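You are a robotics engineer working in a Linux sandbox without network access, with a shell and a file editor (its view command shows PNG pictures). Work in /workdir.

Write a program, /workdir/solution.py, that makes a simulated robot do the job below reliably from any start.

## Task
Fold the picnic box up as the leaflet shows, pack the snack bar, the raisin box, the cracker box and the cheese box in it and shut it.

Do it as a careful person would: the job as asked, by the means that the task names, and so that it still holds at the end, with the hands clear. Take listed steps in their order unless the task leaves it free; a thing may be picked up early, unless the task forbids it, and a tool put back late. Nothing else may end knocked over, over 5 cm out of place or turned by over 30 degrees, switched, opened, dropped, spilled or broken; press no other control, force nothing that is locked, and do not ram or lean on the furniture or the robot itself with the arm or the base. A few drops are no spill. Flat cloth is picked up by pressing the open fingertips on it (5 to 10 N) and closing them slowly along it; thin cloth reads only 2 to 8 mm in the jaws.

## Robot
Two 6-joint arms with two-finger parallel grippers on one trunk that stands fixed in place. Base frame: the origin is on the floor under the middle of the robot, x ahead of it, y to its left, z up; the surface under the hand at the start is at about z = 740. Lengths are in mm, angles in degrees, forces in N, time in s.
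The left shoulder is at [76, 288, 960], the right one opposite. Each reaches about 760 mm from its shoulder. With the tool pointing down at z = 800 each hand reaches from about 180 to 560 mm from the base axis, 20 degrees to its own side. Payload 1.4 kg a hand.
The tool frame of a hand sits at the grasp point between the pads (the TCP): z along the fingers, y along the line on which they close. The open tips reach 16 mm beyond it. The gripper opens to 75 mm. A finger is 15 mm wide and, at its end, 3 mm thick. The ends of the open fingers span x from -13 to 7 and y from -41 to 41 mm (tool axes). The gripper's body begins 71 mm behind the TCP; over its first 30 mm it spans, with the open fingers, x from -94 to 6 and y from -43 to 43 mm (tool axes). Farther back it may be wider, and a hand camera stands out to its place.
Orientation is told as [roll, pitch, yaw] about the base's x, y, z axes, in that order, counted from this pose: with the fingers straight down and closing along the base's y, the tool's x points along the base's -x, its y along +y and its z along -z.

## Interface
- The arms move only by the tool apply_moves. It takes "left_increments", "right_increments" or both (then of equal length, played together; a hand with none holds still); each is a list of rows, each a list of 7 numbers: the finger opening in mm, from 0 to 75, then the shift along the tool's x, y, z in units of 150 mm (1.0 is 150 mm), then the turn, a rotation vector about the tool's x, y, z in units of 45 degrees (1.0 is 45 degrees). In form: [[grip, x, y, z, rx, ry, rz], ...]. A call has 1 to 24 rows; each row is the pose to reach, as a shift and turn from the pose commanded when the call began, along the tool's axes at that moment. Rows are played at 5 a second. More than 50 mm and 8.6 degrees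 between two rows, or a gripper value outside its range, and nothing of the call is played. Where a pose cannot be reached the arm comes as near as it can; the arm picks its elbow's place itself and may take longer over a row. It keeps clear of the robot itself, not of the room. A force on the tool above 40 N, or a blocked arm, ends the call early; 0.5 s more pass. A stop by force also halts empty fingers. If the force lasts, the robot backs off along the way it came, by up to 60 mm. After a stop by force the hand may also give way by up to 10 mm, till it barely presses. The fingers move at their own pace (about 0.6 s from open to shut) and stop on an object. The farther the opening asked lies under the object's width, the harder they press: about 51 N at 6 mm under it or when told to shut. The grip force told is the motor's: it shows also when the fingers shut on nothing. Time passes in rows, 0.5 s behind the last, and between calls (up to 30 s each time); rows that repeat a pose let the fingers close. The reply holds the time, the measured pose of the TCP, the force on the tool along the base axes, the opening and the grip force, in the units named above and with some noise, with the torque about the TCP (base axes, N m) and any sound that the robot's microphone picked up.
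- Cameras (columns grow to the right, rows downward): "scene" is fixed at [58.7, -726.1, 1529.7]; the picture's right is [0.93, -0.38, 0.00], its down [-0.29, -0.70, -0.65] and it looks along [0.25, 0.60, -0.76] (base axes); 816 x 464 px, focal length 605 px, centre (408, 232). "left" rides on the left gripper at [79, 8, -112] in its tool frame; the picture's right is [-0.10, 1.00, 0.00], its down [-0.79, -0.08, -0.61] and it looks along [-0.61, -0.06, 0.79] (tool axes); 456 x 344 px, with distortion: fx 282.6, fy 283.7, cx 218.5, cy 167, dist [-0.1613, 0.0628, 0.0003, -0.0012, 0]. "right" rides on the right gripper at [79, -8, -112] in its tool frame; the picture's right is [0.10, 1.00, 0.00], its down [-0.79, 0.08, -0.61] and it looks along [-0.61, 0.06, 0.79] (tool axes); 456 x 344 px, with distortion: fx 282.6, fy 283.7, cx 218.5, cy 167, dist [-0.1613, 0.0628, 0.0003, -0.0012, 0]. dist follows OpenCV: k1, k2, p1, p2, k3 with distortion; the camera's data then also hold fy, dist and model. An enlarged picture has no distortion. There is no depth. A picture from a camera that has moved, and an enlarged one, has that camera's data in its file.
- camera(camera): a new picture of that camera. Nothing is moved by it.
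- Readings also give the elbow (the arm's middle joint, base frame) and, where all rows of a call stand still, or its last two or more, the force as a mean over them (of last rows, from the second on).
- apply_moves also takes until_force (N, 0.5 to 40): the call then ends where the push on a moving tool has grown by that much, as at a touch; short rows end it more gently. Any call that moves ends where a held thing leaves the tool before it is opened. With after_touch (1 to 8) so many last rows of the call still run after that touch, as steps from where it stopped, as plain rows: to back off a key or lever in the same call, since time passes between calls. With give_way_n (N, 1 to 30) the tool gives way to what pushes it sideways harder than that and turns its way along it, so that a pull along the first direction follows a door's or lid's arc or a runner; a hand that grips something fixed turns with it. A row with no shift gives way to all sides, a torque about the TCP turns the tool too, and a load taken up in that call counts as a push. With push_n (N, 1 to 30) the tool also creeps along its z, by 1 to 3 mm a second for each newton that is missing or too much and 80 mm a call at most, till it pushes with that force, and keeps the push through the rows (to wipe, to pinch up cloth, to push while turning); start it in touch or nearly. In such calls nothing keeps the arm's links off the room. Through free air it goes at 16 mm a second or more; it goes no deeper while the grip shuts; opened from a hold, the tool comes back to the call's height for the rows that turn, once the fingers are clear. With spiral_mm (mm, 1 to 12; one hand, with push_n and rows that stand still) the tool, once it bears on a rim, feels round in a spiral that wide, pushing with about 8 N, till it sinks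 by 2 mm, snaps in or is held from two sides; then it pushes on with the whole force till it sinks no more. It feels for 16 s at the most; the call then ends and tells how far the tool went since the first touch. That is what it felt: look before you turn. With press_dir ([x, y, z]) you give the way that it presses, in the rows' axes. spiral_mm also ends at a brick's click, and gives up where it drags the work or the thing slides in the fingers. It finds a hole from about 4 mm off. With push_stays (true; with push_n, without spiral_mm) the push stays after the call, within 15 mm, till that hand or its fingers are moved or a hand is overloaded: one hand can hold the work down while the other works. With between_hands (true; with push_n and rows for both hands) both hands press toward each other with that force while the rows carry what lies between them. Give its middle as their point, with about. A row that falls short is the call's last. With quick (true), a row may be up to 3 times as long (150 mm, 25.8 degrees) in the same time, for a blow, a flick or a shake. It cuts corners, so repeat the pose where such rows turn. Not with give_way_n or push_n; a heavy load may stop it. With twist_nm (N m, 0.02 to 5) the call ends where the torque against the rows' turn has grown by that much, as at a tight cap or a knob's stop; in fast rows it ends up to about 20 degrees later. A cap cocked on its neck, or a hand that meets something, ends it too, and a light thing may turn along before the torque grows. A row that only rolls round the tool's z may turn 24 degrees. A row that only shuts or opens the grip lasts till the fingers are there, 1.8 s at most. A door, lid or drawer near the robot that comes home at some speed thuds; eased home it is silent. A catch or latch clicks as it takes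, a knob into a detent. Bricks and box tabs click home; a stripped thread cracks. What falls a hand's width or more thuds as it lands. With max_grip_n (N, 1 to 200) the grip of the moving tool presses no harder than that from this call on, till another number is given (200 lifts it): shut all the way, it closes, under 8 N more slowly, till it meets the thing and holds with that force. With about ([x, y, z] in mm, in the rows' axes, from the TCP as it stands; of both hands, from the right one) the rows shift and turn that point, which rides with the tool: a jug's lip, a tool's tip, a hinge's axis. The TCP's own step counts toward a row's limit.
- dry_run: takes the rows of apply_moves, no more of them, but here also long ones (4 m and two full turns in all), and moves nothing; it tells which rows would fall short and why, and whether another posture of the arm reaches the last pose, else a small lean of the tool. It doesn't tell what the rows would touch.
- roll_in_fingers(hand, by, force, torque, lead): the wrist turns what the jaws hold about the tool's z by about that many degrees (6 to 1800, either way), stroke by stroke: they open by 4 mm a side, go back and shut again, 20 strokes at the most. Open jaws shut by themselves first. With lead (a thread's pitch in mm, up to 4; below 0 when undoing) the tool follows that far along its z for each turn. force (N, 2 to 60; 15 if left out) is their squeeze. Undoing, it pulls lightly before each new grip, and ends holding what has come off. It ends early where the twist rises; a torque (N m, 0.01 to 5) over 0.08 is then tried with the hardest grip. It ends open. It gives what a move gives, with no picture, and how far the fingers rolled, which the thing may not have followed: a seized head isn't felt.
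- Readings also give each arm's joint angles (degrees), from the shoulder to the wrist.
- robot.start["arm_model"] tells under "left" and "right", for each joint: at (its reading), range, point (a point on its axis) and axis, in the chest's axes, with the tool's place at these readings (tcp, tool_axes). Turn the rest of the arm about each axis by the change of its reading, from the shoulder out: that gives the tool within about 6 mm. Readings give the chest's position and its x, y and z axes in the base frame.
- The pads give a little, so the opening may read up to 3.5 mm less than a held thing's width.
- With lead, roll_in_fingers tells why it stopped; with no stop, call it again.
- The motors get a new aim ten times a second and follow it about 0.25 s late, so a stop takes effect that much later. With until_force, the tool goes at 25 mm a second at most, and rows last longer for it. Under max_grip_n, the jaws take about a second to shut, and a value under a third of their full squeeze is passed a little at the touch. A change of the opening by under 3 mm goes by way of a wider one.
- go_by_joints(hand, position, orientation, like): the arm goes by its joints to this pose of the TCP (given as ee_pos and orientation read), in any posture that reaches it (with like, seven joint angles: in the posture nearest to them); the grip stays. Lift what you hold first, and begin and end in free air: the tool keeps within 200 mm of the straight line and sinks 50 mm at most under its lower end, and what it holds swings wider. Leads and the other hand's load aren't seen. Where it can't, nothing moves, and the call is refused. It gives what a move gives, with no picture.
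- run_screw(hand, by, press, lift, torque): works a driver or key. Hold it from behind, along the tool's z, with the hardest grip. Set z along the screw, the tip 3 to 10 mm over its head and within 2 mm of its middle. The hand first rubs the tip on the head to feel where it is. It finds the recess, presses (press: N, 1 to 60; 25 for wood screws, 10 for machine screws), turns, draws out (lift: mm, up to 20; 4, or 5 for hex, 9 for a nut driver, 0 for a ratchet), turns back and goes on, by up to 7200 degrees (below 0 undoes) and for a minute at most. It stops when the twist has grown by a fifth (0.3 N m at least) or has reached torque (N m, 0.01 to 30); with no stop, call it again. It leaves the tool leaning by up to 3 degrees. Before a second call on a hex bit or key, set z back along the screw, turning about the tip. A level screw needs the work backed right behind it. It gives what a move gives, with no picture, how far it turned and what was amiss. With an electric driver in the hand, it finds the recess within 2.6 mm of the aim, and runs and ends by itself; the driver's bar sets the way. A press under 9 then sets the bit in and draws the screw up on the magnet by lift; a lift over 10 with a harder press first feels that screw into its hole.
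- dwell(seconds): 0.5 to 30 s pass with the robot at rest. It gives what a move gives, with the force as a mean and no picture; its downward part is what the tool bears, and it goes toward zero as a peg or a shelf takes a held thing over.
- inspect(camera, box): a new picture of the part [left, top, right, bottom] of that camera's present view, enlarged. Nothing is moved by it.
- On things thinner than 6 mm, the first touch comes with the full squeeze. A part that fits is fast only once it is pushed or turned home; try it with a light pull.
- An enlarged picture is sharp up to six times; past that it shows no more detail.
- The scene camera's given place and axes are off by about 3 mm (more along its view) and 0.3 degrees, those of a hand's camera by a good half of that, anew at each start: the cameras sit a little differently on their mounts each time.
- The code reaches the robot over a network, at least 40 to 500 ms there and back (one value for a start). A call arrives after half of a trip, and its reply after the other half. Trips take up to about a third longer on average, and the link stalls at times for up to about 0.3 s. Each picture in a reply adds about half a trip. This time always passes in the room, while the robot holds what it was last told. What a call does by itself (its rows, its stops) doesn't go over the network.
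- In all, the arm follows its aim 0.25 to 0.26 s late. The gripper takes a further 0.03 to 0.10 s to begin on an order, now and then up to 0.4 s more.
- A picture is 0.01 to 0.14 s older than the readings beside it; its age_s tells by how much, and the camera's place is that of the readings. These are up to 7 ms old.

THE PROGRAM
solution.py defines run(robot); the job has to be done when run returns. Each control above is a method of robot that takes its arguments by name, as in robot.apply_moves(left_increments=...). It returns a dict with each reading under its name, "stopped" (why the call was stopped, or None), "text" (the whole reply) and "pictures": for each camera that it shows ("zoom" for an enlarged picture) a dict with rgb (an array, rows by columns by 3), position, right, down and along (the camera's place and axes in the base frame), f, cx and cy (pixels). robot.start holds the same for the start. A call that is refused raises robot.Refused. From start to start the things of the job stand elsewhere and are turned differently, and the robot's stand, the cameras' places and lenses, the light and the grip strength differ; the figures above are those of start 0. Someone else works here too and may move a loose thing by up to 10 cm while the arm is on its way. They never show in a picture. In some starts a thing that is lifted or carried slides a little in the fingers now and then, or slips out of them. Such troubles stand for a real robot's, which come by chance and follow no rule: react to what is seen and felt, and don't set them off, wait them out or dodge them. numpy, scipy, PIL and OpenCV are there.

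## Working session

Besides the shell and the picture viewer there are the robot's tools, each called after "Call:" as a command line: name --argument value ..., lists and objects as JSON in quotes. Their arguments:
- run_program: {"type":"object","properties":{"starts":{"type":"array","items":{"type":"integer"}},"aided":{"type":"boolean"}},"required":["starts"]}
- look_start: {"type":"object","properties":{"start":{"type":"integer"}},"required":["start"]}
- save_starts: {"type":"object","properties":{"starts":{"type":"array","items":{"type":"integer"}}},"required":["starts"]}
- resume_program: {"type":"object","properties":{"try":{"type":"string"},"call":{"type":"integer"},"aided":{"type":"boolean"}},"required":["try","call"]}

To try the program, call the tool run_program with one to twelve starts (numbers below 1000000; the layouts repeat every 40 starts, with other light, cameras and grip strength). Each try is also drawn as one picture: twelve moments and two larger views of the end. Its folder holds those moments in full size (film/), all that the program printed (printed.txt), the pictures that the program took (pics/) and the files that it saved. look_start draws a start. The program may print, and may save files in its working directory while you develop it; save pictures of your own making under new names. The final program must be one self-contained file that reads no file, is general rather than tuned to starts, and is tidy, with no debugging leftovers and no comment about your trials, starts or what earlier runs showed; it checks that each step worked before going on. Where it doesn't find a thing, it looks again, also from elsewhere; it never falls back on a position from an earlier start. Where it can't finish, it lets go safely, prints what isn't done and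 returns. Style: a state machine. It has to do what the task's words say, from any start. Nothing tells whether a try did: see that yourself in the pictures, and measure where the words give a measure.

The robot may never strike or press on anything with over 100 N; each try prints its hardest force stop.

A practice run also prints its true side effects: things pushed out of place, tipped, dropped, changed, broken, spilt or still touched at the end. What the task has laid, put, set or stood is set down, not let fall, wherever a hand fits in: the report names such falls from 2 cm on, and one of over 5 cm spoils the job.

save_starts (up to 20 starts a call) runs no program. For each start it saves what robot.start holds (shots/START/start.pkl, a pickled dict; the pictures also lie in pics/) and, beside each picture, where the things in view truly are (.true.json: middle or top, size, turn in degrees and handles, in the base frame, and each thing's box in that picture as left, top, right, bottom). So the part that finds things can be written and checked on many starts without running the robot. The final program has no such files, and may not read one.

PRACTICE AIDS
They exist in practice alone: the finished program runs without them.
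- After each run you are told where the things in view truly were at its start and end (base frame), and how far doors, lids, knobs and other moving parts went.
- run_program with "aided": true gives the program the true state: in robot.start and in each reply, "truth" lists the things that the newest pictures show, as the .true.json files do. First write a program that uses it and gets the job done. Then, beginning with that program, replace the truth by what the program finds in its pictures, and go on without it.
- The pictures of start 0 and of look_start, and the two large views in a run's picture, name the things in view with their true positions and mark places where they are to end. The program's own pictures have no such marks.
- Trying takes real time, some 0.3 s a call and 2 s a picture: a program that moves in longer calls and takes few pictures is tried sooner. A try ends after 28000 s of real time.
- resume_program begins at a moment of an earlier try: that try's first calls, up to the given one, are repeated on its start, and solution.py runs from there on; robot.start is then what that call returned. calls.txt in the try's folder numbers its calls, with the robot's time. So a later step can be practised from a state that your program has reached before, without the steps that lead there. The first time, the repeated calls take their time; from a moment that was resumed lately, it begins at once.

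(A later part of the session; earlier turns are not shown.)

```bash
cd /workdir; sed -n 381,726p src/skills.py
```

```text
    def edge_pose(self, hand, end, lift, clear=0.0, z=0.0, push=0.0, down=0.0):
        """One finger pad beside the free edge of a back ear (end 1) or front ear (end -1) that is lifted by so much."""
        point = self.box.at(end * 91, hand.side * (105 + np.sqrt(62.2 ** 2 - lift ** 2) + clear), lift + z + 0.3)
        pose = tip_at(point, tool_axes(self.box, hand.side, 4), 66.0, self.box.way(0, hand.side, 0))
        return pushing(pose, self.box.way(0, -hand.side * push, -lift / 62.2 * push - down))

    def ear_height(self, hand, end):
        """How high an ear's free edge is over the table."""
        return self.box.on(wall_and_ear(hand, end)[1], end * 105, hand.side * 167)[0][2] - TABLE - BOARD / 2

    def pry(self, hand, end, place):
        """Hold the blank down at a place, and lift an ear's edge by the friction of one finger pad till it stays off the table."""
        def at(*args):
            return self.edge_pose(hand, end, *args)

        ear = wall_and_ear(hand, end)[1]
        self.hold(self.other(hand), place, at(0, 18, 35 + self.ear_height(hand, end)))
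        self.measure([self.look(hand)])
        for _ in range(4):
            if self.ear_height(hand, end) > 13:
                return
            self.move({hand: [at(0, 18, 30), at(0, 8, 7)]}, 10)
            self.true_up(hand)
            self.touch(hand, at(0, 8))
            self.move({hand: [at(0, 8, 0, 0, 4), at(0, 0, 0, 7, 5), at(0, 0, 0, 7, 5), at(0, 0, 0, 10, 14), at(0, 0, 0, 10, 14)]}, 3)
            self.note("pry in")
            self.move({hand: [at(0, 0, 0, 10, down) for down in (11, 8, 5, 2)] + [at(z, 0, 0, 10) for z in np.linspace(2.5, 48, 19)]})
            self.note("pry top")
            self.move({hand: [at(48), at(48, 20), at(42, 28)]}, 9)
            self.box.folds[ear] = 18
            self.measure([self.look(hand)], ear)
        require(self.ear_height(hand, end) > 13, "the %s does not come off the table" % ear)

    def twist_pose(self, hand, end, angle, fold, lift=0.0, box=None):
        """The fingers on an ear of the back wall (end 1) or the front wall (end -1), with wall and ear at these angles."""
        box = box or self.box
        slant, radius, out = (28, 38, 39) if end > 0 else (35, 42, 35)
        radial, along, _ = ear_axes(box, hand.side, end, angle, fold)
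        R = axes(-cos(slant) * along - sin(slant) * radial, -end * radial)
        return tip_at(box.at(end * 66.5, hand.side * 105, BOARD / 2 + lift) + radius * radial + out * along, R)

    def pinch_ear(self, hand, end):
        """Get one finger under an ear that stands off the table, and take the ear between the pads."""
        angle, fold = (self.box.folds[name] for name in wall_and_ear(hand, end))
        handy = np.interp(angle, (0, 40, 84), (55, 46, 5) if end > 0 else (42, 36, 1))
        self.twisted = (angle, handy if angle < FLAT else np.clip(handy, fold - 15, fold + 15), 0)
        pose, edge = self.twist_pose(hand, end, *self.twisted), self.ear_height(hand, end)
        tip, low = self.box.local(tip_of(pose)), edge - min(19, 0.55 * edge)

        def lower_finger(out, z, grip):
            return tip_at(self.box.at(tip[0], tip[1] + hand.side * out, z), pose.R, grip, -EZ)

        if angle < FLAT:
            path = [lower_finger(62, low + 18, 70), lower_finger(56, low, 70), lower_finger(20, low - 1, 70),
                    lower_finger(10, low + 6, 45), lower_finger(3, tip[2] - 3, 16), pose._replace(grip=8)]
        else:
            path = [drawn_back(pose._replace(grip=60), distance) for distance in (60, 45, 0)]
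        self.travel({hand: path[0]})
        self.move({hand: path[1:2]}, 8)
        self.true_up(hand)
        self.move({hand: path[2:]}, 8)
        self.set_grip(hand, 0)
        self.note("pinched", self.opening(hand))
        require(self.holds(hand), "the ear is not in the fingers")

    def twist(self, hand, end, stops, push=0.0):
        """Turn a wall by its ear through stops: the wall's angle, the ear's angle, the box's lift and, if it is to move, its pose."""
        path, last = [], np.r_[self.twisted, self.box.x, self.box.y, self.box.yaw]
        for stop in stops:
            stop = np.r_[stop, last[len(stop):]]
            for row in np.linspace(last, stop, int(abs(stop[0] - last[0]) / 9) + 2)[1:]:
                box = self.box.toward(row[3:], 1)
                path.append(pushing(self.twist_pose(hand, end, *row[:3], box), push * box.way(-end * sin(row[0]), 0, cos(row[0]))))
            last = stop
        self.box, self.twisted = box.folded(dict(zip(wall_and_ear(hand, end), last))), last[:3]
        self.move({hand: path}, 12, 5)
        self.note("twist", last[0], self.opening(hand), self.reading[hand.name + "_wrist_torque"])
        require(self.holds(hand), "the ear has slipped from the fingers")

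    def thumb_pose(self, hand, angle, clear=0.0, force=0.0):
        """The shut fingers on the outside of the back wall, which is folded far over."""
        radial, normal = self.box.way(cos(angle), 0, sin(angle)), self.box.way(sin(angle), 0, -cos(angle))
        point = self.box.at(66.5, hand.side * 50, BOARD / 2) + 50 * radial + (4 + clear) * normal
        return pushing(tip_at(point, tool_axes(self.box, hand.side, 25, 0, 90)), -force * unit(normal + EZ))

    def thumb_back_wall(self, hand, thumb):
        """While one hand holds the back wall far over by its ear, press the crease with the other, so that the wall stays up."""
        self.travel({thumb: self.thumb_pose(thumb, 148, 22)})
        self.move({thumb: [self.thumb_pose(thumb, 148), self.thumb_pose(thumb, 152, 0, 10)]}, 7)
        self.move({thumb: [self.thumb_pose(thumb, 156, 0, 18)], hand: [self.twist_pose(hand, 1, 158, -42)]})
        self.wait(5)
        self.note("creased")
        self.move({thumb: [self.thumb_pose(thumb, 150), self.thumb_pose(thumb, 148, 30)], hand: [self.twist_pose(hand, 1, 148, -38)] * 2}, 10)
        self.travel({thumb: self.rest_pose(thumb)})

    def leave_ear(self, hand):
        clear = drawn_back(hand.pose()._replace(grip=30), 45)
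        self.set_grip(hand, 30)
        self.move({hand: [clear, shifted(clear, 30 * EZ)]})

    # ---- the ears and the side walls

    def ear_pose(self, hand, end, angle, force=0.0, clear=0.0):
        """The shut fingers behind an ear of the upright back wall (end 1) or front wall (end -1), with that ear at this angle."""
        leans = ((0, 55, 28, 88), (60, 50, 26, 84), (150, 47, 28, 75)) if end > 0 else ((0, 25, 0, 145), (40, 25, 3, 180), (90, 25, 12, 180))
        R = tool_axes(self.box, hand.side, *blend(angle, leans))
        radial, along, normal = ear_axes(self.box, hand.side, end, self.box.folds[wall_and_ear(hand, end)[0]], angle)
        point = self.box.at(end * 66.5, hand.side * 105, BOARD / 2) + 36 * radial + 43 * along
        return pushing(tip_at(point - (bulge(R, normal, 13 if end > 0 and angle >= 0 else 19) + 1.5 + clear) * normal, R), force * normal)

    def fold_ear(self, hand, end):
        """Sweep an ear in, and far past the right angle, so that it stays in."""
        ear = wall_and_ear(hand, end)[1]
        start = min(self.box.folds[ear], 0) - 4
        first, last = self.ear_pose(hand, end, start, 0, 10), self.ear_pose(hand, end, 70)
        self.take_rim(self.other(hand), shifted(first, self.box.way(0, hand.side * 50, 25)))
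        self.move({hand: [self.ear_pose(hand, end, start, 0, clear) for clear in (10, 0)]}, 14)
        self.move({hand: [self.ear_pose(hand, end, a, np.clip(a / 8, 0, 3)) for a in np.arange(144, start, -8)[::-1]]})
        self.wait(3)
        self.note("creased")
        self.box.folds[ear] = 83
        self.move({hand: [self.ear_pose(hand, end, a) for a in (125, 105, 85, 70)] + [shifted(last, self.box.way(0, hand.side * 45, 35))]})

    def rise_pose(self, hand, angle, radius=None, clear=0.0):
        """The shut fingers under a side wall that stands at this angle."""
        radius = radius or np.interp(angle, (20, 50), (116, 108))
        normal = self.box.way(0, -hand.side * sin(angle), cos(angle))
        point = self.box.at(-22, hand.side * (108.2 + radius * cos(angle)), BOARD / 2 + radius * sin(angle)) - (4.5 + clear) * normal
        pose = tip_at(point, tool_axes(self.box, hand.side, *blend(angle, ((20, 50, 0), (70, 45, 14)))))
        return pushing(pose, (not clear) * np.clip(angle / 10 - 1, 0, 2) * normal)

    def scoop_side(self, hand):
        """Lift the box by its front wall, get the fingers under the flat side wall, and crease that wall upward."""
        holder = self.other(hand)
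        angle, lift = (84, 30) if hand.side < 0 else (88, 24)
        self.take_rim(holder, shifted(self.rise_pose(hand, 4, 155), 25 * EZ))
        self.measure([self.look(hand)])
        self.move({hand: [self.rise_pose(hand, 4, 150)], holder: [self.rim_pose(holder, angle, lift=lift)]}, 8)
        self.move({hand: [self.rise_pose(hand, 4.5, 120), self.rise_pose(hand, 12, 120)]}, 10)
        self.move({hand: [self.rise_pose(hand, a, 120) for a in (13, 14, 15)],
                   holder: [self.rim_pose(holder, angle, lift=6), self.rim_pose(holder, angle), self.rim_pose(holder, angle, down=10)]}, 6)
        self.note("under")
        self.follow_rim()
        self.move({hand: [self.rise_pose(hand, 16)], holder: [self.rim_pose(holder, angle, down=10)]})
        self.move({hand: [self.rise_pose(hand, a) for a in range(18, 91, 6)]})
        self.note("upright")
        self.move({hand: [self.rise_pose(hand, a) for a in (75, 60, 45)] + [self.rise_pose(hand, 42, 145, 15)]})
        self.box.folds[hand.name + " outer"] = 43
        self.follow_rim()

    def nudge_back_wall(self, hand):
        """Tip the back wall forward by the lid's wing: while it leans back, its ear is too high for a side wall to roll over."""
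        path = [self.wing_pose(hand, 0, box=self.box.folded({"back": angle})) for angle in (68, 80, 90, 102, 85, 72)]
        self.take_rim(self.other(hand), drawn_back(path[0], 45))
        self.move({hand: path[:4]}, 14)
        self.note("nudged")
        self.move({hand: path[4:] + [drawn_back(path[-1], 45)]}, 14)

    def roll_pose(self, hand, angle):
        """One finger on the inner wall, which is rolled over by this angle, the other outside the outer wall.

        It first presses close to the wall's top, so that the outer crease takes most of the fold and later drives the tabs in."""
        radius, top, lean, force = blend(angle, ((0, 42, 0, 45, 2.5), (30, 34, 27, 45, 4), (60, 24, 54, 45, 6), (90, 16, 82, 42, 9), (112, 16, 98, 36, 10),
                                                 (126, 31, 98, 22, 6), (140, 45, 98, 8, 3), (155, 52, 95, 2, 1), (166, 52, 82, 0, 0), (180, 52, 72, 0, 0)))
        way, normal = vec(-sin(angle), cos(angle)), vec(-cos(angle), -sin(angle))
        inner = vec(108.2 - 6.9 * sin(top), 64.6 + 6.9 * cos(top)) + radius * way - np.interp(angle, (0, 90), (4.5, 1.5)) * normal
        grip = (110.5 - inner[0]) / cos(lean) if angle >= 105 else np.interp(angle, (5, 40, 105), (0, 55, 33))
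        pose = tip_at(self.box.at(-22, hand.side * inner[0], inner[1]), tool_axes(self.box, hand.side, lean, 17), grip, self.box.way(0, -hand.side, 0))
        return pushing(pose, force * self.box.way(0, hand.side * normal[0], normal[1]))

    def cradle_pose(self, hand, angle, clear=0.0):
        """One finger under the outer wall, which stands at this angle, the other over the inner wall, which is already bent over."""
        normal = self.box.way(0, -hand.side * sin(angle), cos(angle))
        point = self.box.at(-22, hand.side * (108.2 + 45 * cos(angle)), BOARD / 2 + 45 * sin(angle)) - (3 + clear) * normal
        return tip_at(point, tool_axes(self.box, hand.side, np.interp(angle, (50, 90), (60, 45)), 17), 75, -normal)

    def roll_wall(self, hand):
        """Push a creased side wall upright, and roll its inner part over the ears."""
        holder, (outer, top, inner) = self.other(hand), (self.box.folds[hand.name + name] for name in (" outer", " top", " inner"))
        bent = top + inner > 50
        behind = self.cradle_pose if bent else self.rise_pose
        self.take_rim(holder, drawn_back(behind(hand, outer, clear=14), 40))
        self.move({hand: [behind(hand, outer, clear=14)] + [behind(hand, a) for a in np.linspace(outer, 90, 9)]})
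        self.follow_rim()
        self.box.folds["front"] = 88
        self.move({hand: [behind(hand, 90)], holder: [self.rim_pose(holder, 88, down=12)]})
        self.note("upright")
        self.move({hand: [self.roll_pose(hand, a) for a in range(102 if bent else 6, 115, 6)]})
        self.wait(2)
        self.note("held")
        self.move({hand: [self.roll_pose(hand, a) for a in range(120, 157, 6)]})
        self.tab(hand)

    def seat_tabs(self, hand):
        """Squeeze the rolled wall shut, and ease the grip so that its tabs sink into their slots; gives the wall's place across the box."""
        home, self.clicks = self.roll_pose(hand, 180)._replace(grip=0), 0
        self.move({hand: [pushing(self.roll_pose(hand, a), 3 * EZ)._replace(grip=0) for a in (162, 171, 180)] + [shifted(home, 3 * EZ)] * 4})
        middle = self.box.local(self.felt_tip(hand))[1]
        home = tip_at(self.box.at(-22, middle, 15), rot(self.box.way(hand.side, 0, 0), 1.5) @ self.felt_pose(hand).R)
        self.note("squeezed", middle)
        for k, opening in enumerate((8.5, 7.3, 9.2)):
            if k:
                self.move({hand: [home._replace(grip=13), shifted(home, 4 * EZ)._replace(grip=13)] + [shifted(home, 3 * EZ)] * 4})
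            self.tab(hand)
            self.move({hand: [pushing(shifted(home, (3 - 8 * share) * EZ), self.box.way(0, 1.5 * hand.side, -share * (78 - 8 * opening)))._replace(grip=opening)
                              for share in np.linspace(0, 1, 10)]})
            self.tab(hand)
            if self.clicks:
                break
        self.move({hand: [home._replace(grip=18), shifted(home, 66 * EZ)._replace(grip=18)]}, 16, 8)
        require(self.clicks, "the tabs do not click")
        return middle

    def press_top(self, hand, middle):
        """Press on the top of a rolled wall, so that its tabs go all the way home."""
        top = tip_at(self.box.at(-17, middle - 3 * hand.side, 67), tool_axes(self.box, hand.side, 0, 17), 4)
        self.take_rim(self.other(hand), shifted(top, 12 * EZ))
        self.true_up(hand)
        self.move({hand: [top, pushing(top, self.box.way(0, -hand.side, -24))]}, 5)
        self.tab(hand)
        self.move({hand: [top, shifted(top, 30 * EZ)]}, 14)

    # ---- the lid

    def tuck_pose(self, hand, lid, tuck, grip=0.0, down=0.0):
        """The fingers astride the end of the tuck flap, with the lid and the flap at these angles."""
        point, R = self.box.folded({"lid": lid, "tuck": tuck}).on("tuck", 293, hand.side * 62)
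        radial, outward = R[:, 0], hand.side * R[:, 1]
        return pushing(tip_at(point, axes(-cos(55) * radial - sin(55) * outward, outward), grip), -down * EZ)

    def take_tuck(self, hand, beside):
        """Hold the open lid by its tuck flap, while the other hand goes to a pose beside it."""
        astride = self.tuck_pose(hand, self.box.folds["lid"], self.box.folds["tuck"], 64)
        self.travel({hand: drawn_back(astride, 50), self.other(hand): beside})
        self.move({hand: [astride]}, 14)
        self.set_grip(hand, 0)
        self.note("tuck held", self.opening(hand))
        require(self.holds(hand), "the tuck flap is not in the fingers")
        self.box.folds.update({"lid": 0, "tuck": 0})
        self.move({hand: [self.tuck_pose(hand, 0, 0, down=6)]})

    def leave_tuck(self, hand, tuck):
        self.box.folds["tuck"] = tuck
        self.move({hand: [self.tuck_pose(hand, 0, tuck)]})
        self.set_grip(hand, 40)
        self.move({hand: [drawn_back(self.tuck_pose(hand, 0, tuck, 40), 55)]})

    def wing_pose(self, hand, angle, clear=0.0, box=None):
        """One finger on the outside of a wing that is folded by this angle, the other behind the lid."""
        hinge, R = (box or self.box).on("lid", 211, hand.side * 96.5)
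        up, outward, inside = R[:, 0], hand.side * R[:, 1], R[:, 2]
        normal = cos(angle) * inside - sin(angle) * outward
        point = hinge + 42 * (cos(angle) * outward + sin(angle) * inside) - (1.5 + 3 * max(cos(angle), 0) + 2 * sin(angle) + clear) * normal
        grip = (point - hinge) @ inside + np.interp(angle, (90, 125), (6, 1.5)) if angle > 90 else 48
        pose = tip_at(point, axes(-cos(25) * outward - sin(25) * up, -up), grip, inside)
        return pushing(pose, np.interp(angle, (0, 20, 100, 140), (0, 3, 3, 0)) * normal)

    def fold_wing(self, hand):
        """Sweep a wing in and squeeze it against the lid, so that it stays in."""
        self.take_tuck(self.other(hand), drawn_back(self.wing_pose(hand, 0, 22), 45))
        self.move({hand: [self.wing_pose(hand, 0, 22)]})
        self.move({hand: [self.wing_pose(hand, a) for a in range(0, 161, 8)]})
        self.wait(3)
        self.note("creased")
        last = pushing(self.wing_pose(hand, 80))
        self.move({hand: [self.wing_pose(hand, a) for a in (140, 120, 100)] + [last, drawn_back(last, 45)]})
        self.box.folds[hand.name + " wing"] = 90
        self.leave_tuck(self.other(hand), 0)

    def face_pose(self, hand, panel, radius, lid=0.0, tuck=0.0, force=0.0, clear=0.0, drag=0.0):
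        """The shut fingers on the outside of a panel at this distance from its crease, with lid and tuck flap at these angles."""
        hinge, way = PANELS[panel][1:3]
        point, face = self.box.folded({"lid": lid, "tuck": tuck}).on(panel, *(hinge + radius * way)[:2], 0)
        lean = {"back": (45, -14), "front": (30, 41), "tuck": blend(lid + tuck, ((50, 36, 0), (170, 26, 28)))}[panel]
        R = tool_axes(self.box, hand.side, *lean, 90)
        corners = np.array([(x, y, 0) for x in (5.5, -5.5) for y in (-2.5, 2.5)]) @ R.T
        pose = tip_at(point - corners[(corners @ face[:, 2]).argmax()] - clear * face[:, 2], R)
        return pushing(pose, force * face[:, 2] + drag * face[:, 0])

    def crease_lid(self, hand):
        """Push the lid down by its tuck flap, so that it stays half shut."""
        def on_tuck(*args):
            return self.face_pose(hand, "tuck", *args)

        self.travel({hand: on_tuck(18, 0, 51, 0, 25)})
        self.move({hand: [on_tuck(18, 0, 51), on_tuck(18, 5, 58, 4)]}, 8)
        self.move({hand: [on_tuck(18, a, 58, np.interp(a, (10, 50), (4, 2)), 0, np.interp(a, (30, 60), (0, 1))) for a in (10, 20, 30, 40, 50, 56, 62)]}, 12)
        self.wait(2)
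        self.note("lowering")
        self.move({hand: [on_tuck(18, 50, 55), on_tuck(18, 38, 53), on_tuck(25, 32, 51, 0, 15)]}, 14)
        self.box.folds.update({"lid": 35, "tuck": 51})

    def corner_axes(self, hand, lid, slope):
        """Tool axes for open fingers whose line falls by this slope from the lid toward its tuck flap, and the way they point."""
        inward, outward = self.box.way(sin(lid + slope - 90), 0, -cos(lid + slope - 90)), self.box.way(0, hand.side, 0)
        return axes(cos(26) * inward - sin(26) * outward, outward), inward

    def corner_pose(self, hand, lid, tuck, radius, force=0.0, drag=0.0, clear=0.0):
        """One finger on the tuck flap at this distance from its crease, the other over the lid."""
        point, face = self.box.folded({"lid": lid, "tuck": tuck}).on("tuck", 259 + radius, 0, 0)
        R, inward = self.corner_axes(hand, lid, 53)
        return pushing(tip_at(point - (2.4 + clear) * inward, R, 46, self.box.way(-1, 0, 0)), force * face[:, 2] + drag * face[:, 0])

    def press_pose(self, hand, lid, slope, grip, force):
        """One finger on the lid, the other beyond its edge."""
        point, face = self.box.folded({"lid": lid}).on("lid", 224, 0, 0)
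        R, inward = self.corner_axes(hand, lid, slope)
        return pushing(tip_at(point - 2.4 * inward, R, grip, self.box.way(1, 0, 0)), force * face[:, 2])

    def shift_box(self, u):
        self.box.x, self.box.y = self.box.at(u, 0, 0)[:2]

    def back_up(self, hand, stop):
        """Set one hand behind the box as a stop, and feel with the other where the front wall is."""
        self.travel({stop: self.face_pose(stop, "back", 46, clear=25), hand: self.face_pose(hand, "front", 52, clear=14)})
        self.box.folds["back"] = 90
        self.move({stop: [self.face_pose(stop, "back", 46), self.face_pose(stop, "back", 46, force=2)],
                   hand: [self.face_pose(hand, "front", 52, clear=5), self.face_pose(hand, "front", 52, force=4)]}, 5)
        self.note("felt")
        self.shift_box((self.felt_tip(hand) - tip_of(hand.pose())) @ self.box.way(1, 0, 0))

    def tuck_in(self, hand, stop):
        """Lead the tuck flap in behind the front wall while the lid comes down, and press the lid shut."""
        backed, extra = self.box.local(self.felt_tip(stop))[0], np.zeros(3)
        way_up = [self.face_pose(hand, "front", 60, clear=22), tip_at(self.box.at(-108, 0, 195), self.face_pose(hand, "tuck", 0, 90, 60).R)]
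        self.move({hand: way_up + [self.corner_pose(hand, 35, 51, 40, clear=22)]}, 25)
        self.true_up(hand)
        course = ((0, 35, 51, 40, 0, 0), (1, 47, 60, 40, 1.5, 0), (2, 54, 75, 38, 3.5, -0.6), (3, 56, 92, 37, 5, 0), (4, 58, 104, 38, 5, 1.5),
                  (5, 60, 110, 39, 5, 2), (6, 65, 110, 39, 5, 2.5), (7, 71, 104, 38, 4, 2.5))
        for k in range(len(course)):
            path = [self.corner_pose(hand, *blend(k - part, course)) for part in (0.67, 0.33, 0)]
            self.move({hand: [pushing(pose, pose.push + extra) for pose in path],
                       stop: [pushing(stop.pose(), self.box.way(-max(1.5, pose.push @ self.box.way(1, 0, 0)), 0, 0)) for pose in path]}, 10)
            self.shift_box(self.box.local(self.felt_tip(stop))[0] - backed)
            off = self.box.local(self.felt_tip(hand)) - self.box.local(tip_of(self.corner_pose(hand, *course[k][1:])))
            extra = np.clip(extra - self.box.way(*(off * vec(0.3, 0.1, 0.3))), -4, 4)
            self.note("tuck", k, off, extra, self.box.x)
        self.move({hand: [self.press_pose(hand, *row) for row in ((72, 40, 54, 3), (76, 15, 60, 4), (82, 3, 60, 5))], stop: [pushing(stop.pose())] * 3}, 12)
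        self.note("free")
        self.move({hand: [self.press_pose(hand, 92, -3, 60, 12)]}, 6)
        self.wait(6)
        self.note("shut")
        last = self.press_pose(hand, 90, -3, 60, 0)
        self.move({hand: [shifted(last, z * EZ) for z in (0, 10, 110)], stop: [self.face_pose(stop, "back", 46, clear=clear) for clear in (0, 5, 30)]}, 12)
        self.box.folds.update({"lid": 90, "tuck": 90})
```

```bash
cd /workdir; cat src/base.py src/model.py src/geo.py src/view.py
```

```text
import re
from collections import Counter, namedtuple
from contextlib import suppress

import cv2
import numpy as np
from scipy.spatial.transform import Rotation as Rot

DOWN = np.diag([-1.0, 1.0, -1.0])
HANDS = ("left", "right")
EX, EY, EZ = np.eye(3)
Pose = namedtuple("Pose", "p R grip push", defaults=[np.zeros(3)])


class Trouble(Exception):
    """A step did not work out."""


def require(condition, trouble):
    if not condition:
        raise Trouble(trouble)


def vec(*a):
    return np.array(a, float)


def cos(deg):
    return np.cos(np.radians(deg))


def sin(deg):
    return np.sin(np.radians(deg))


def unit(v):
    return np.asarray(v, float) / np.linalg.norm(v)


def rot(axis, deg):
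    return cv2.Rodrigues(unit(axis) * np.radians(deg))[0]


def expm(w):
    return cv2.Rodrigues(np.asarray(w, float))[0]


def logm(R):
    return cv2.Rodrigues(R)[0].ravel()


def axes(z, x):
    """Tool axes with the fingers along z and the camera's side as near to x as can be."""
    z = unit(z)
    x = unit(x - z * (z @ np.asarray(x, float)))
    return np.column_stack([x, np.cross(z, x), z])


class Arm:
    """Kinematics of one arm, in the base frame."""

    def __init__(self, start, hand):
        m = start["arm_model"][hand]
        C, c = np.array(start["chest axes"]).T, np.array(start["chest position"])
        use = [0, 1, 3, 4, 5, 6]
        self.q0 = np.array(m["at"])[use]
        self.lo, self.hi = (np.array(m["range"])[use] + (2, -2)).T
        self.point = np.array(m["point"])[use] @ C.T + c
        self.axis = np.array([unit(a) for a in np.array(m["axis"])[use] @ C.T])
        self.tcp = C @ m["tcp"] + c
        self.tool = Rot.from_matrix(C @ np.array(m["tool_axes"]).T).as_matrix()

    def chain(self, q):
        R, t, points, dirs = np.eye(3), np.zeros(3), [], []
        for p, a, d in zip(self.point, self.axis, np.radians(q - self.q0)):
            points.append(R @ p + t)
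            dirs.append(R @ a)
            R = R @ expm(a * d)
            t = points[-1] - R @ p
        return R @ self.tcp + t, R @ self.tool, np.array(points), np.array(dirs)

    def solve(self, p, R, q=None):
        """Joint angles for a pose, and by how much they miss it (mm and degrees); at a joint's end the turn gives way."""
        q = self.q0.copy() if q is None else q.copy()
        for _ in range(40):
            p1, R1, points, dirs = self.chain(q)
            e = np.r_[p - p1, 40 * cv2.Rodrigues(R @ R1.T)[0].ravel()]
            J = np.vstack([np.cross(dirs, p1 - points).T, 40 * dirs.T])
            d = np.linalg.solve(J.T @ J + 10 * np.eye(6), J.T @ e)
            J[:, ((q <= self.lo) & (d < 0)) | ((q >= self.hi) & (d > 0))] = 0
            d = np.degrees(np.linalg.solve(J.T @ J + 10 * np.eye(6), J.T @ e))
            if np.abs(d).max() < 0.01:
                break
            q = np.clip(q + d * min(1, 20 / np.abs(d).max()), self.lo, self.hi)
        return q, np.linalg.norm(e[:3]) + np.degrees(np.linalg.norm(e[3:]) / 40)


TABLE = 740.0
BOARD = 3.0
FLAT = 25.0
WORKPLACE = (415.0, 0.0, 0.0)


def blank():
    """The panels of the flat blank: name -> (parent, hinge point, outward direction, outline).

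    The box frame has u from the front wall to the lid and v to the left, from the middle of the floor."""
    def both_ways(half):
        return half + [(u, -v) for u, v in half[::-1]]

    ear = [(70, 105), (127.2, 105), (124.6, 142), (111.4, 167.2), (70, 167.2)]
    wing = [(132, 96.5), (253.3, 96.5), (234, 151), (187, 151), (164, 138), (145, 123), (134.6, 108)]
    panels = {
        "floor": (None, (0, 0), (1, 0), both_ways([(-66.5, 108.2), (66.5, 108.2)])),
        "front": ("floor", (-66.5, 0), (-1, 0), both_ways([(-129, 105), (-66.5, 105)])),
        "back": ("floor", (66.5, 0), (1, 0), both_ways([(66.5, 105), (129.5, 105)])),
        "lid": ("back", (129.5, 0), (1, 0), both_ways([(129.5, 96.5), (259, 96.5)])),
        "tuck": ("lid", (259, 0), (1, 0), both_ways([(259, 92.5), (297, 92.5), (307, 88), (314, 80), (316.4, 72)])),
    }
    for side, s in (("left", 1), ("right", -1)):
        for name, parent, v0, outline in (
            ("front ear", "front", 105, [(-u, v) for u, v in ear]),
            ("back ear", "back", 105, ear),
            ("wing", "lid", 96.5, wing),
            ("outer", "floor", 108.2, [(-68, 108.2), (68, 108.2), (68, 171.3), (-68, 171.3)]),
            ("top", side + " outer", 171.3, [(-63.5, 171.3), (63.5, 171.3), (63.5, 178.2), (-63.5, 178.2)]),
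            ("inner", side + " top", 178.2, [(-63.4, 178.2), (63.4, 178.2), (60.7, 239), (-60.7, 239)]),
        ):
            panels[side + " " + name] = (parent, (0, s * v0), (0, s), [(u, s * v) for u, v in outline])
    out = {}
    for name, (parent, hinge, way, outline) in panels.items():
        outline = np.array(outline, float)
        if cv2.contourArea(outline.astype(np.float32), oriented=True) < 0:
            outline = outline[::-1]
        out[name] = (parent, vec(*hinge, BOARD / 2), vec(*way, 0), outline)
    return out


PANELS = blank()
NAMES = list(PANELS)


def within(outline, uv, margin=0.0):
    """Which of these points lie in a convex outline, grown by the margin."""
    side = np.roll(outline, -1, 0) - outline
    normal = np.c_[side[:, 1], -side[:, 0]] / np.linalg.norm(side, axis=1)[:, None]
    return (uv @ normal.T - (outline * normal).sum(1) <= margin).all(1)


def outline_points():
    """Points along the panels' edges: panel number, place, outward normal, and whether the edge is a crease."""
    rows = []
    for i, name in enumerate(NAMES):
        outline = PANELS[name][3]
        for a, b in zip(outline, np.roll(outline, -1, 0)):
            n = max(1, round(np.linalg.norm(b - a) / 6))
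            along = unit(b - a)
            rows += [(i, *(a + (b - a) * (k + 0.5) / n), along[1], -along[0]) for k in range(n)]
    rows = np.array(rows)
    u, v = np.abs(rows[:, 1:3]).T
    notch = (rows[:, 1] < -128) & (v < 13)
    tabs = (v > 238) & (u > 19) & (u < 51)
    rows = list(rows[~notch & ~tabs])
    rows += [(NAMES.index("front"), -129 + 10 * np.cos(a), 10 * np.sin(a), -np.cos(a), -np.sin(a)) for a in (-1, -0.5, 0, 0.5, 1)]
    rows = np.array(rows)
    crease = np.any([within(p[3], rows[:, 1:3] + 0.5 * rows[:, 3:5]) for p in PANELS.values()], 0)
    return rows[:, 0].astype(int), rows[:, 1:3], rows[:, 3:5], crease


EDGE_PANEL, EDGE_AT, EDGE_NORMAL, EDGE_CREASE = outline_points()


class Box:
    """Where the box stands and how far each crease is folded, in degrees."""

    def __init__(self, x, y, yaw, folds=None):
        self.x, self.y, self.yaw = x, y, yaw
        self.folds = {**dict.fromkeys(NAMES, 0.0), **(folds or {})}

    def toward(self, goal, share):
        """The box moved by this share of the way to a pose (x, y, yaw)."""
        return Box(*(vec(self.x, self.y, self.yaw) * (1 - share) + vec(*goal) * share), self.folds)

    def is_at(self, goal, near):
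        return np.hypot(self.x - goal[0], self.y - goal[1]) < near and abs(self.yaw - goal[2]) < near / 3.5

    def contains(self, snack):
        return (np.abs(self.local(vec(snack.x, snack.y, TABLE))[:2]) < (66, 105)).all()

    def way(self, u, v, z):
        return rot(EZ, self.yaw) @ vec(u, v, z)

    def at(self, u, v, z):
        return vec(self.x, self.y, TABLE) + self.way(u, v, z)

    def local(self, p):
        return (p - vec(self.x, self.y, TABLE)) @ rot(EZ, self.yaw)

    def folded(self, folds):
        return Box(self.x, self.y, self.yaw, {**self.folds, **folds})

    def on(self, name, u, v, z=BOARD / 2):
        """Where this point of the flat blank now is on its panel, and the panel's axes."""
        R, t = (part[NAMES.index(name)] for part in self.frames())
        return R @ vec(u, v, z) + t, R

    def frames(self):
        """For each panel the turn and shift that take its flat points to the base frame."""
        out = {None: (rot(EZ, self.yaw), vec(self.x, self.y, TABLE))}
        for name, (parent, hinge, way, _) in PANELS.items():
            R, t = out[parent]
            fold = expm(vec(way[1], -way[0], 0) * np.radians(self.folds[name]))
            out[name] = (R @ fold, t + R @ (hinge - fold @ hinge))
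        return np.array([out[n][0] for n in NAMES]), np.array([out[n][1] for n in NAMES])


def hand_points(hand, grip):
    """Balls (x, y, z, radius) that cover a gripper, in its tool frame."""
    out = [(-43, 0, z, 31) for z in (-110, -135, -160)]
    out += [(79, 8 if hand == "left" else -8, -112, 20), (45, 0, -115, 8), (15, 0, -118, 8), (-80, 0, -100, 18)]
    out += [(x, y, -80, 11) for x in (-84, -55, -28, -3) for y in (-35, 0, 35)]
    for s in (-1, 1):
        for x, y, z, r in ((-1, 1, 13, 3), (0, 2, 2, 4), (-13, 2, 2, 4), (-2, 5, -15, 6), (-29, 5, -15, 6), (-4, 9, -35, 9),
                           (-25, 9, -35, 9), (-45, 9, -35, 9), (-7, 14, -58, 12), (-35, 14, -58, 12), (-62, 14, -58, 12), (-88, 14, -62, 11)):
            out.append((x, s * (y + grip / 2), z, r))
    return np.array(out, float)


def arm_balls(arm, q, hand, grip, load):
    """Balls (x, y, z, radius) that cover a whole arm at these joint angles, and the load in its fingers."""
    p, R, P, D = arm.chain(q)
    shoulder, elbow, wrist = P[1], P[2], P[3]
    along = unit(wrist - elbow)
    knee = elbow + 14 * along + 58 * np.cross(along, D[2])
    out = [np.r_[shoulder + (elbow - shoulder) * t, 36] for t in (0.2, 0.4, 0.6, 0.8)]
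    out += [np.r_[elbow, 50], np.r_[knee, 45], np.r_[wrist, 44]]
    out += [np.r_[knee + (wrist - knee) * t, 35] for t in (0.2, 0.4, 0.6, 0.8)]
    centre = p + R @ vec(-43, 0, -167)
    out += [np.r_[P[4] + unit(P[4] - centre) * d, 35] for d in (0, 25)] + [np.r_[(wrist + P[4]) / 2, 36]]
    h = np.vstack([hand_points(hand, grip), load])
    return np.vstack([out, np.column_stack([h[:, :3] @ R.T + p, h[:, 3]])])


def gap(a, b):
    return (np.linalg.norm(a[:, None, :3] - b[None, :, :3], axis=2) - a[:, None, 3] - b[None, :, 3]).min()


def stand_gap(balls):
    """Distance of these balls from the robot's own platform and mast."""
    d = np.maximum(np.abs(balls[:, :3] - vec(35, 0, 835)) - vec(120, 445, 27), 0)
    mast = np.hypot(balls[:, 0] + 40, balls[:, 1]) - 45
    return (np.minimum(np.linalg.norm(d, axis=1), mast) - balls[:, 3]).min()


def card_gaps(balls, box):
    """Distance of these balls from each panel."""
    out = []
    for R, t, name in zip(*box.frames(), NAMES):
        outline, c = PANELS[name][3], (balls[:, :3] - t) @ R
        side = np.roll(outline, -1, 0) - outline
        normal = np.c_[side[:, 1], -side[:, 0]] / np.linalg.norm(side, axis=1)[:, None]
        beside = np.maximum((c[:, :2] @ normal.T - (outline * normal).sum(1)).max(1), 0)
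        out.append((np.hypot(beside, np.maximum(np.abs(c[:, 2] - BOARD / 2) - BOARD / 2, 0)) - balls[:, 3]).min())
    return np.array(out)


def chroma(rgb):
    r, g, b = cv2.GaussianBlur(rgb.astype(np.float32), (0, 0), 0.7).transpose(2, 0, 1)
    return np.log((r + 6) / (b + 6)), np.log((g + 6) / (r + 6)), (r + g + b) / 3, (r + g) / 2 - b


def colour_cast(rgb):
    """How far a camera's picture of the blue table is off its plain colour; None if it shows too little of it."""
    warm, green, light, _ = chroma(rgb)
    blue = (green - warm > 0.14) & (light > 40)
    if blue.mean() < 0.05:
        return None
    return np.median(warm[blue]) + 0.25, np.median(green[blue]) - 0.15


class View:
    """One picture with its camera; R takes the base frame to the camera's axes."""

    def __init__(self, picture, cast=None):
        self.rgb = picture["rgb"]
        self.R = Rot.from_matrix([picture["right"], picture["down"], picture["along"]]).as_matrix()
        self.p = np.array(picture["position"], float)
        self.f = vec(picture["f"], picture.get("fy", picture["f"]))
        self.centre = vec(picture["cx"], picture["cy"]) - 0.5
        self.dist = np.array(picture.get("dist", np.zeros(5)), float)
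        self.size = vec(*self.rgb.shape[1::-1])
        cast = cast or colour_cast(self.rgb) or (0, 0)
        warm, green, self.light, self.yellow = chroma(self.rgb)
        self.warm, self.green = warm - cast[0], green - cast[1]
        self.card = ((self.warm > 0.65) & (self.green > -0.45) & (self.green < -0.08)).astype(np.float32)
        self.table = ((self.green - self.warm > 0.2) & (self.warm > -0.6) & (self.green < 0.32)).astype(np.float32)
        plain = np.median(self.light[self.table > 0]) if self.table.any() else 90
        self.bare = np.maximum(self.table, (self.warm < 0.45) & (self.light > plain))

    def project(self, points, R=None, p=None):
        """Pixels of these points, and which of them lie in the picture."""
        c = (points - (self.p if p is None else p)) @ (self.R if R is None else R).T
        xy = c[:, :2] / np.maximum(c[:, 2:], 1.0)
        r2 = (xy * xy).sum(1, keepdims=True)
        k1, k2, p1, p2, _ = self.dist
        near = np.minimum(r2, 2.0)
        swirl = 2 * xy[:, :1] * xy[:, 1:] * vec(p1, p2) + (near + 2 * xy * xy) * vec(p2, p1)
        px = (xy * (1 + k1 * near + k2 * near * near) + swirl) * self.f + self.centre
        return px, (c[:, 2] > 20) & (r2[:, 0] < 2) & (px > 2).all(1) & (px < self.size - 3).all(1)

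    def rays(self, px):
        K = np.array([[self.f[0], 0, self.centre[0]], [0, self.f[1], self.centre[1]], [0, 0, 1]])
        xy = cv2.undistortPoints(np.asarray(px, float).reshape(-1, 1, 2), K, self.dist).reshape(-1, 2)
        return np.c_[xy, np.ones(len(xy))] @ self.R

    def on_level(self, px, z):
        d = self.rays(px)
        return self.p + d * ((z - self.p[2]) / d[:, 2:])


def sample(image, px):
    px = px.astype(np.float32)
    if px.ndim == 2:
        return image[tuple(np.clip(np.round(px[:, ::-1]).astype(int), 0, np.array(image.shape[:2]) - 1).T)]
    return cv2.remap(image, px[..., 0], px[..., 1], cv2.INTER_LINEAR, borderMode=cv2.BORDER_REPLICATE)


def depth_to_card(origin, points, Rs, ts, skip=None):
    """For the ray to each point, the share of its length at which it first meets a panel."""
    first = np.full(len(points), np.inf)
    for i, name in enumerate(NAMES):
        o, d = (origin - ts[i]) @ Rs[i], (points - origin) @ Rs[i]
        k = (BOARD / 2 - o[2]) / np.where(np.abs(d[:, 2]) < 1e-6, 1e-6, d[:, 2])
        hit = (k > 0) & within(PANELS[name][3], o[:2] + k[:, None] * d[:, :2], 0.5)
        if skip is not None:
            hit &= skip != i
        first = np.where(hit, np.minimum(first, k), first)
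    return first


def find_edges(view, box, reach, R=None, p=None):
    """Look for the box's outline within reach (mm) of where it is expected: panels, flat points, pixels, normals."""
    eye = view.p if p is None else p
    Rs, ts = box.frames()
    Rp, tp = Rs[EDGE_PANEL], ts[EDGE_PANEL]
    above = np.einsum("ij,ij->i", eye - tp, Rp[:, :, 2]) - BOARD / 2
    flat = np.c_[EDGE_AT + EDGE_CREASE[:, None] * EDGE_NORMAL, np.where(above > 0, BOARD, 0.0)]
    points = np.einsum("nij,nj->ni", Rp, flat) + tp
    out = np.einsum("nij,nj->ni", Rp[:, :, :2], EDGE_NORMAL)
    px, seen = view.project(points, R, p)
    far = np.linalg.norm(points - eye, axis=1)
    along = view.project(points + np.cross(Rp[:, :, 2], out), R, p)[0] - px
    normal = np.c_[along[:, 1], -along[:, 0]] / (np.linalg.norm(along, axis=1)[:, None] + 1e-9)
    across = ((view.project(points + out, R, p)[0] - px) * normal).sum(1)
    normal *= np.sign(across)[:, None]
    scale = view.f[0] / far
    seen &= np.abs(across) > 0.2 * scale
    seen &= depth_to_card(eye, points, Rs, ts, EDGE_PANEL) > 1 - 4 / far
    seen &= np.isinf(depth_to_card(eye, points + 6 * out, Rs, ts))
    i = np.flatnonzero(seen)
    if len(i) == 0:
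        return i, flat[i], px[i], normal[i], scale[i]
    span = np.clip(reach * scale[i], 2.5, 60)[:, None]
    steps = np.arange(-int(span.max()) - 2, int(span.max()) + 3, 1.0)
    line = px[i, None] + normal[i, None] * steps[:, None]
    drop = sample(view.yellow, line - 0.7 * normal[i, None]) - sample(view.yellow, line + 0.7 * normal[i, None])
    beyond = line + normal[i, None] * (3 + 2.2 * scale[i, None, None])
    good = (sample(view.card, line - 2.5 * normal[i, None]) > 0.5) & (sample(view.table, beyond) > 0.5)
    score = np.where(good & (np.abs(steps) <= span), drop * np.exp(-0.5 * (steps / span) ** 2), 0)
    k = np.clip(score.argmax(1), 1, len(steps) - 2)
    a, b, c = (drop[np.arange(len(i)), k + j] for j in (-1, 0, 1))
    shift = steps[k] + np.clip(0.5 * (a - c) / np.minimum(a - 2 * b + c, -1e-3), -1, 1)
    found = score.max(1) > 7
    i, shift = i[found], shift[found]
    return EDGE_PANEL[i], flat[i], px[i] + normal[i] * shift[:, None], normal[i], scale[i]


def edge_errors(view, edges, frames, R=None, p=None):
    """How far the outline lies from the edges found, in units of what is to be expected."""
    panel, flat, px, normal, scale = edges
    points = np.einsum("nij,nj->ni", frames[0][panel], flat) + frames[1][panel]
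    return ((view.project(points, R, p)[0] - px) * normal).sum(1) / np.hypot(0.5, 0.5 * scale)


def settle(errors, x, spread, soft=1.5, rounds=3):
    """Robust least squares of errors(x), with x held to zero by its spread; also gives the weight of the result."""
    for _ in range(rounds):
        e = errors(x)
        J = np.column_stack([(errors(x + d) - e) / 1e-3 for d in np.eye(len(x)) * 1e-3])
        w = 1 / (1 + (e / soft) ** 2)
        weight = J.T @ (J * w[:, None]) + np.diag(1 / spread ** 2)
        x = x - np.linalg.solve(weight, J.T @ (w * e) + x / spread ** 2)
    return x, weight


def box_mask(view, box):
    """The pixels that the box covers."""
    mask = np.zeros(view.card.shape, np.uint8)
    for R, t, name in zip(*box.frames(), NAMES):
        corners = PANELS[name][3]
        rim = np.linspace(corners, np.roll(corners, -1, 0), 3, endpoint=False).transpose(1, 0, 2).reshape(-1, 2)
        px = view.project(np.c_[rim, np.full(len(rim), BOARD / 2)] @ R.T + t)[0]
        cv2.fillPoly(mask, [np.round(np.clip(px, -2000, 3000)).astype(np.int32)], 1)
    return mask


def agreement(view, box):
    """Card minus background inside the box's outline, counted in pixels."""
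    inside = box_mask(view, box) > 0
    return view.card[inside].sum() - view.bare[inside].sum()


def search_folds(views, box, folds):
    """The box with these folds as they best fit the pictures, roughly; one that does not show stays as it is."""
    for name in folds:
        angles = [a for a in box.folds[name] + np.arange(-160, 120, 5.0) if (-36 if "ear" in name else -6) < a < 104]
        box = box.folded({name: max(angles, key=lambda a: sum(agreement(v, box.folded({name: a})) for v in views) - 2.5 * abs(a - box.folds[name]))})
    return box


def misfit(views, box):
    """The share of the box's picture that shows table, or that is missing from the card around it."""
    wrong, right = 0, 1
    for view in views:
        mask, blur = box_mask(view, box), np.ones((7, 7), np.uint8)
        around = cv2.dilate(mask, blur, iterations=5) - cv2.dilate(mask, blur, iterations=2)
        wrong += (view.table * cv2.erode(mask, blur)).sum() + (view.card * around).sum()
        right += (view.card * mask).sum()
    return wrong / right


def search_box(views, box, reach, turn):
    """The pose within this reach and turn of the given one that best fits the pictures, roughly."""
    Rs, ts = Box(0, 0, 0, box.folds).frames()
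    inner = np.einsum("nij,nj->ni", Rs[EDGE_PANEL, :, :2], EDGE_AT - 9 * EDGE_NORMAL) + ts[EDGE_PANEL]
    outer = np.einsum("nij,nj->ni", Rs[EDGE_PANEL, :, :2], EDGE_AT + 9 * EDGE_NORMAL) + ts[EDGE_PANEL]
    best, step = box.folded({}), max(reach / 14, 4.0)
    while True:
        shifts = np.arange(-reach, reach + 0.1, step)
        shifts = np.array([(x, y, 0) for x in shifts for y in shifts]) + vec(best.x, best.y, 0)
        clear = [np.isinf(depth_to_card(v.p, outer @ rot(EZ, best.yaw).T + vec(best.x, best.y, 0), *best.frames())) for v in views]
        found = []
        for yaw in best.yaw + np.linspace(-turn, turn, 2 * int(np.ceil(turn * 3 / step)) + 1):
            score = np.zeros(len(shifts))
            for view, free in zip(views, clear):
                for points, sign in ((inner[free][::3], 1), (inner[~free][::12], 1), (outer[free][::3], -1)):
                    px, seen = view.project((points @ rot(EZ, yaw).T + shifts[:, None]).reshape(-1, 3))
                    score += sign * (seen * sample(view.card - view.table, px)).reshape(len(shifts), -1).sum(1)
            found.append((score.max(), *shifts[score.argmax(), :2], yaw))
        best.x, best.y, best.yaw = max(found)[1:]
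        if step <= 4:
            return best
        reach, turn, step = 1.5 * step, step / 2, max(step / 3, 4.0)


def moved_camera(view, x):
    """The camera's axes and place after a shift and a turn (degrees) about a point before it."""
    turn = expm(np.radians(x[3:]))
    pivot = view.p + 150 * view.R[2]
    return view.R @ turn.T, pivot + x[:3] + turn @ (view.p - pivot)


def place_camera(view, box, spread):
    """Where a camera truly is, from the box's outline: its shift and turn, and the weight of that; None if it is not seen."""
    seeming, pivot, frames = search_box([view], box, 56, 8), view.p + 150 * view.R[2], box.frames()
    x = np.r_[box.at(*seeming.local(pivot)) - pivot, 0, 0, box.yaw - seeming.yaw]
    for reach in (24, 16, 10, 6, 3, 2):
        edges = find_edges(view, box, reach, *moved_camera(view, x))
        if len(edges[0]) < 35:
            return None
        x, weight = settle(lambda y: edge_errors(view, edges, frames, *moved_camera(view, y)), x, spread, max(1.5, reach / 2))
    if np.median(np.abs(edge_errors(view, edges, frames, *moved_camera(view, x)))) > 0.8:
        return None
    return x, weight


def fit_box(views, box, folds=()):
    """Fit the box's pose and these folds to its edges; gives the box and the number of edge points that agree with it."""
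    spread = np.r_[15, 15, 5, np.full(len(folds), 12.0), np.tile([0.3, 0.3, 1.0, 0.3, 0.3, 0.3], len(views))]
    n = 3 + len(folds)

    def posed(x):
        new = Box(box.x + x[0], box.y + x[1], box.yaw + x[2], box.folds)
        new.folds.update({name: box.folds[name] + d for name, d in zip(folds, x[3:])})
        return new, [moved_camera(v, y) for v, y in zip(views, x[n:].reshape(-1, 6))]

    def errors(x):
        new, cameras = posed(x)
        frames = new.frames()
        return np.concatenate([edge_errors(v, e, frames, *c) for v, e, c in zip(views, edges, cameras)])

    x = np.zeros(len(spread))
    for reach in (12, 7.2, 3.6, 2):
        new, cameras = posed(x)
        edges = [find_edges(v, new, reach, *c) for v, c in zip(views, cameras)]
        x = settle(errors, x, spread, max(1.5, reach / 2))[0]
    return posed(x)[0], int((np.abs(errors(x)) < 2).sum())
```

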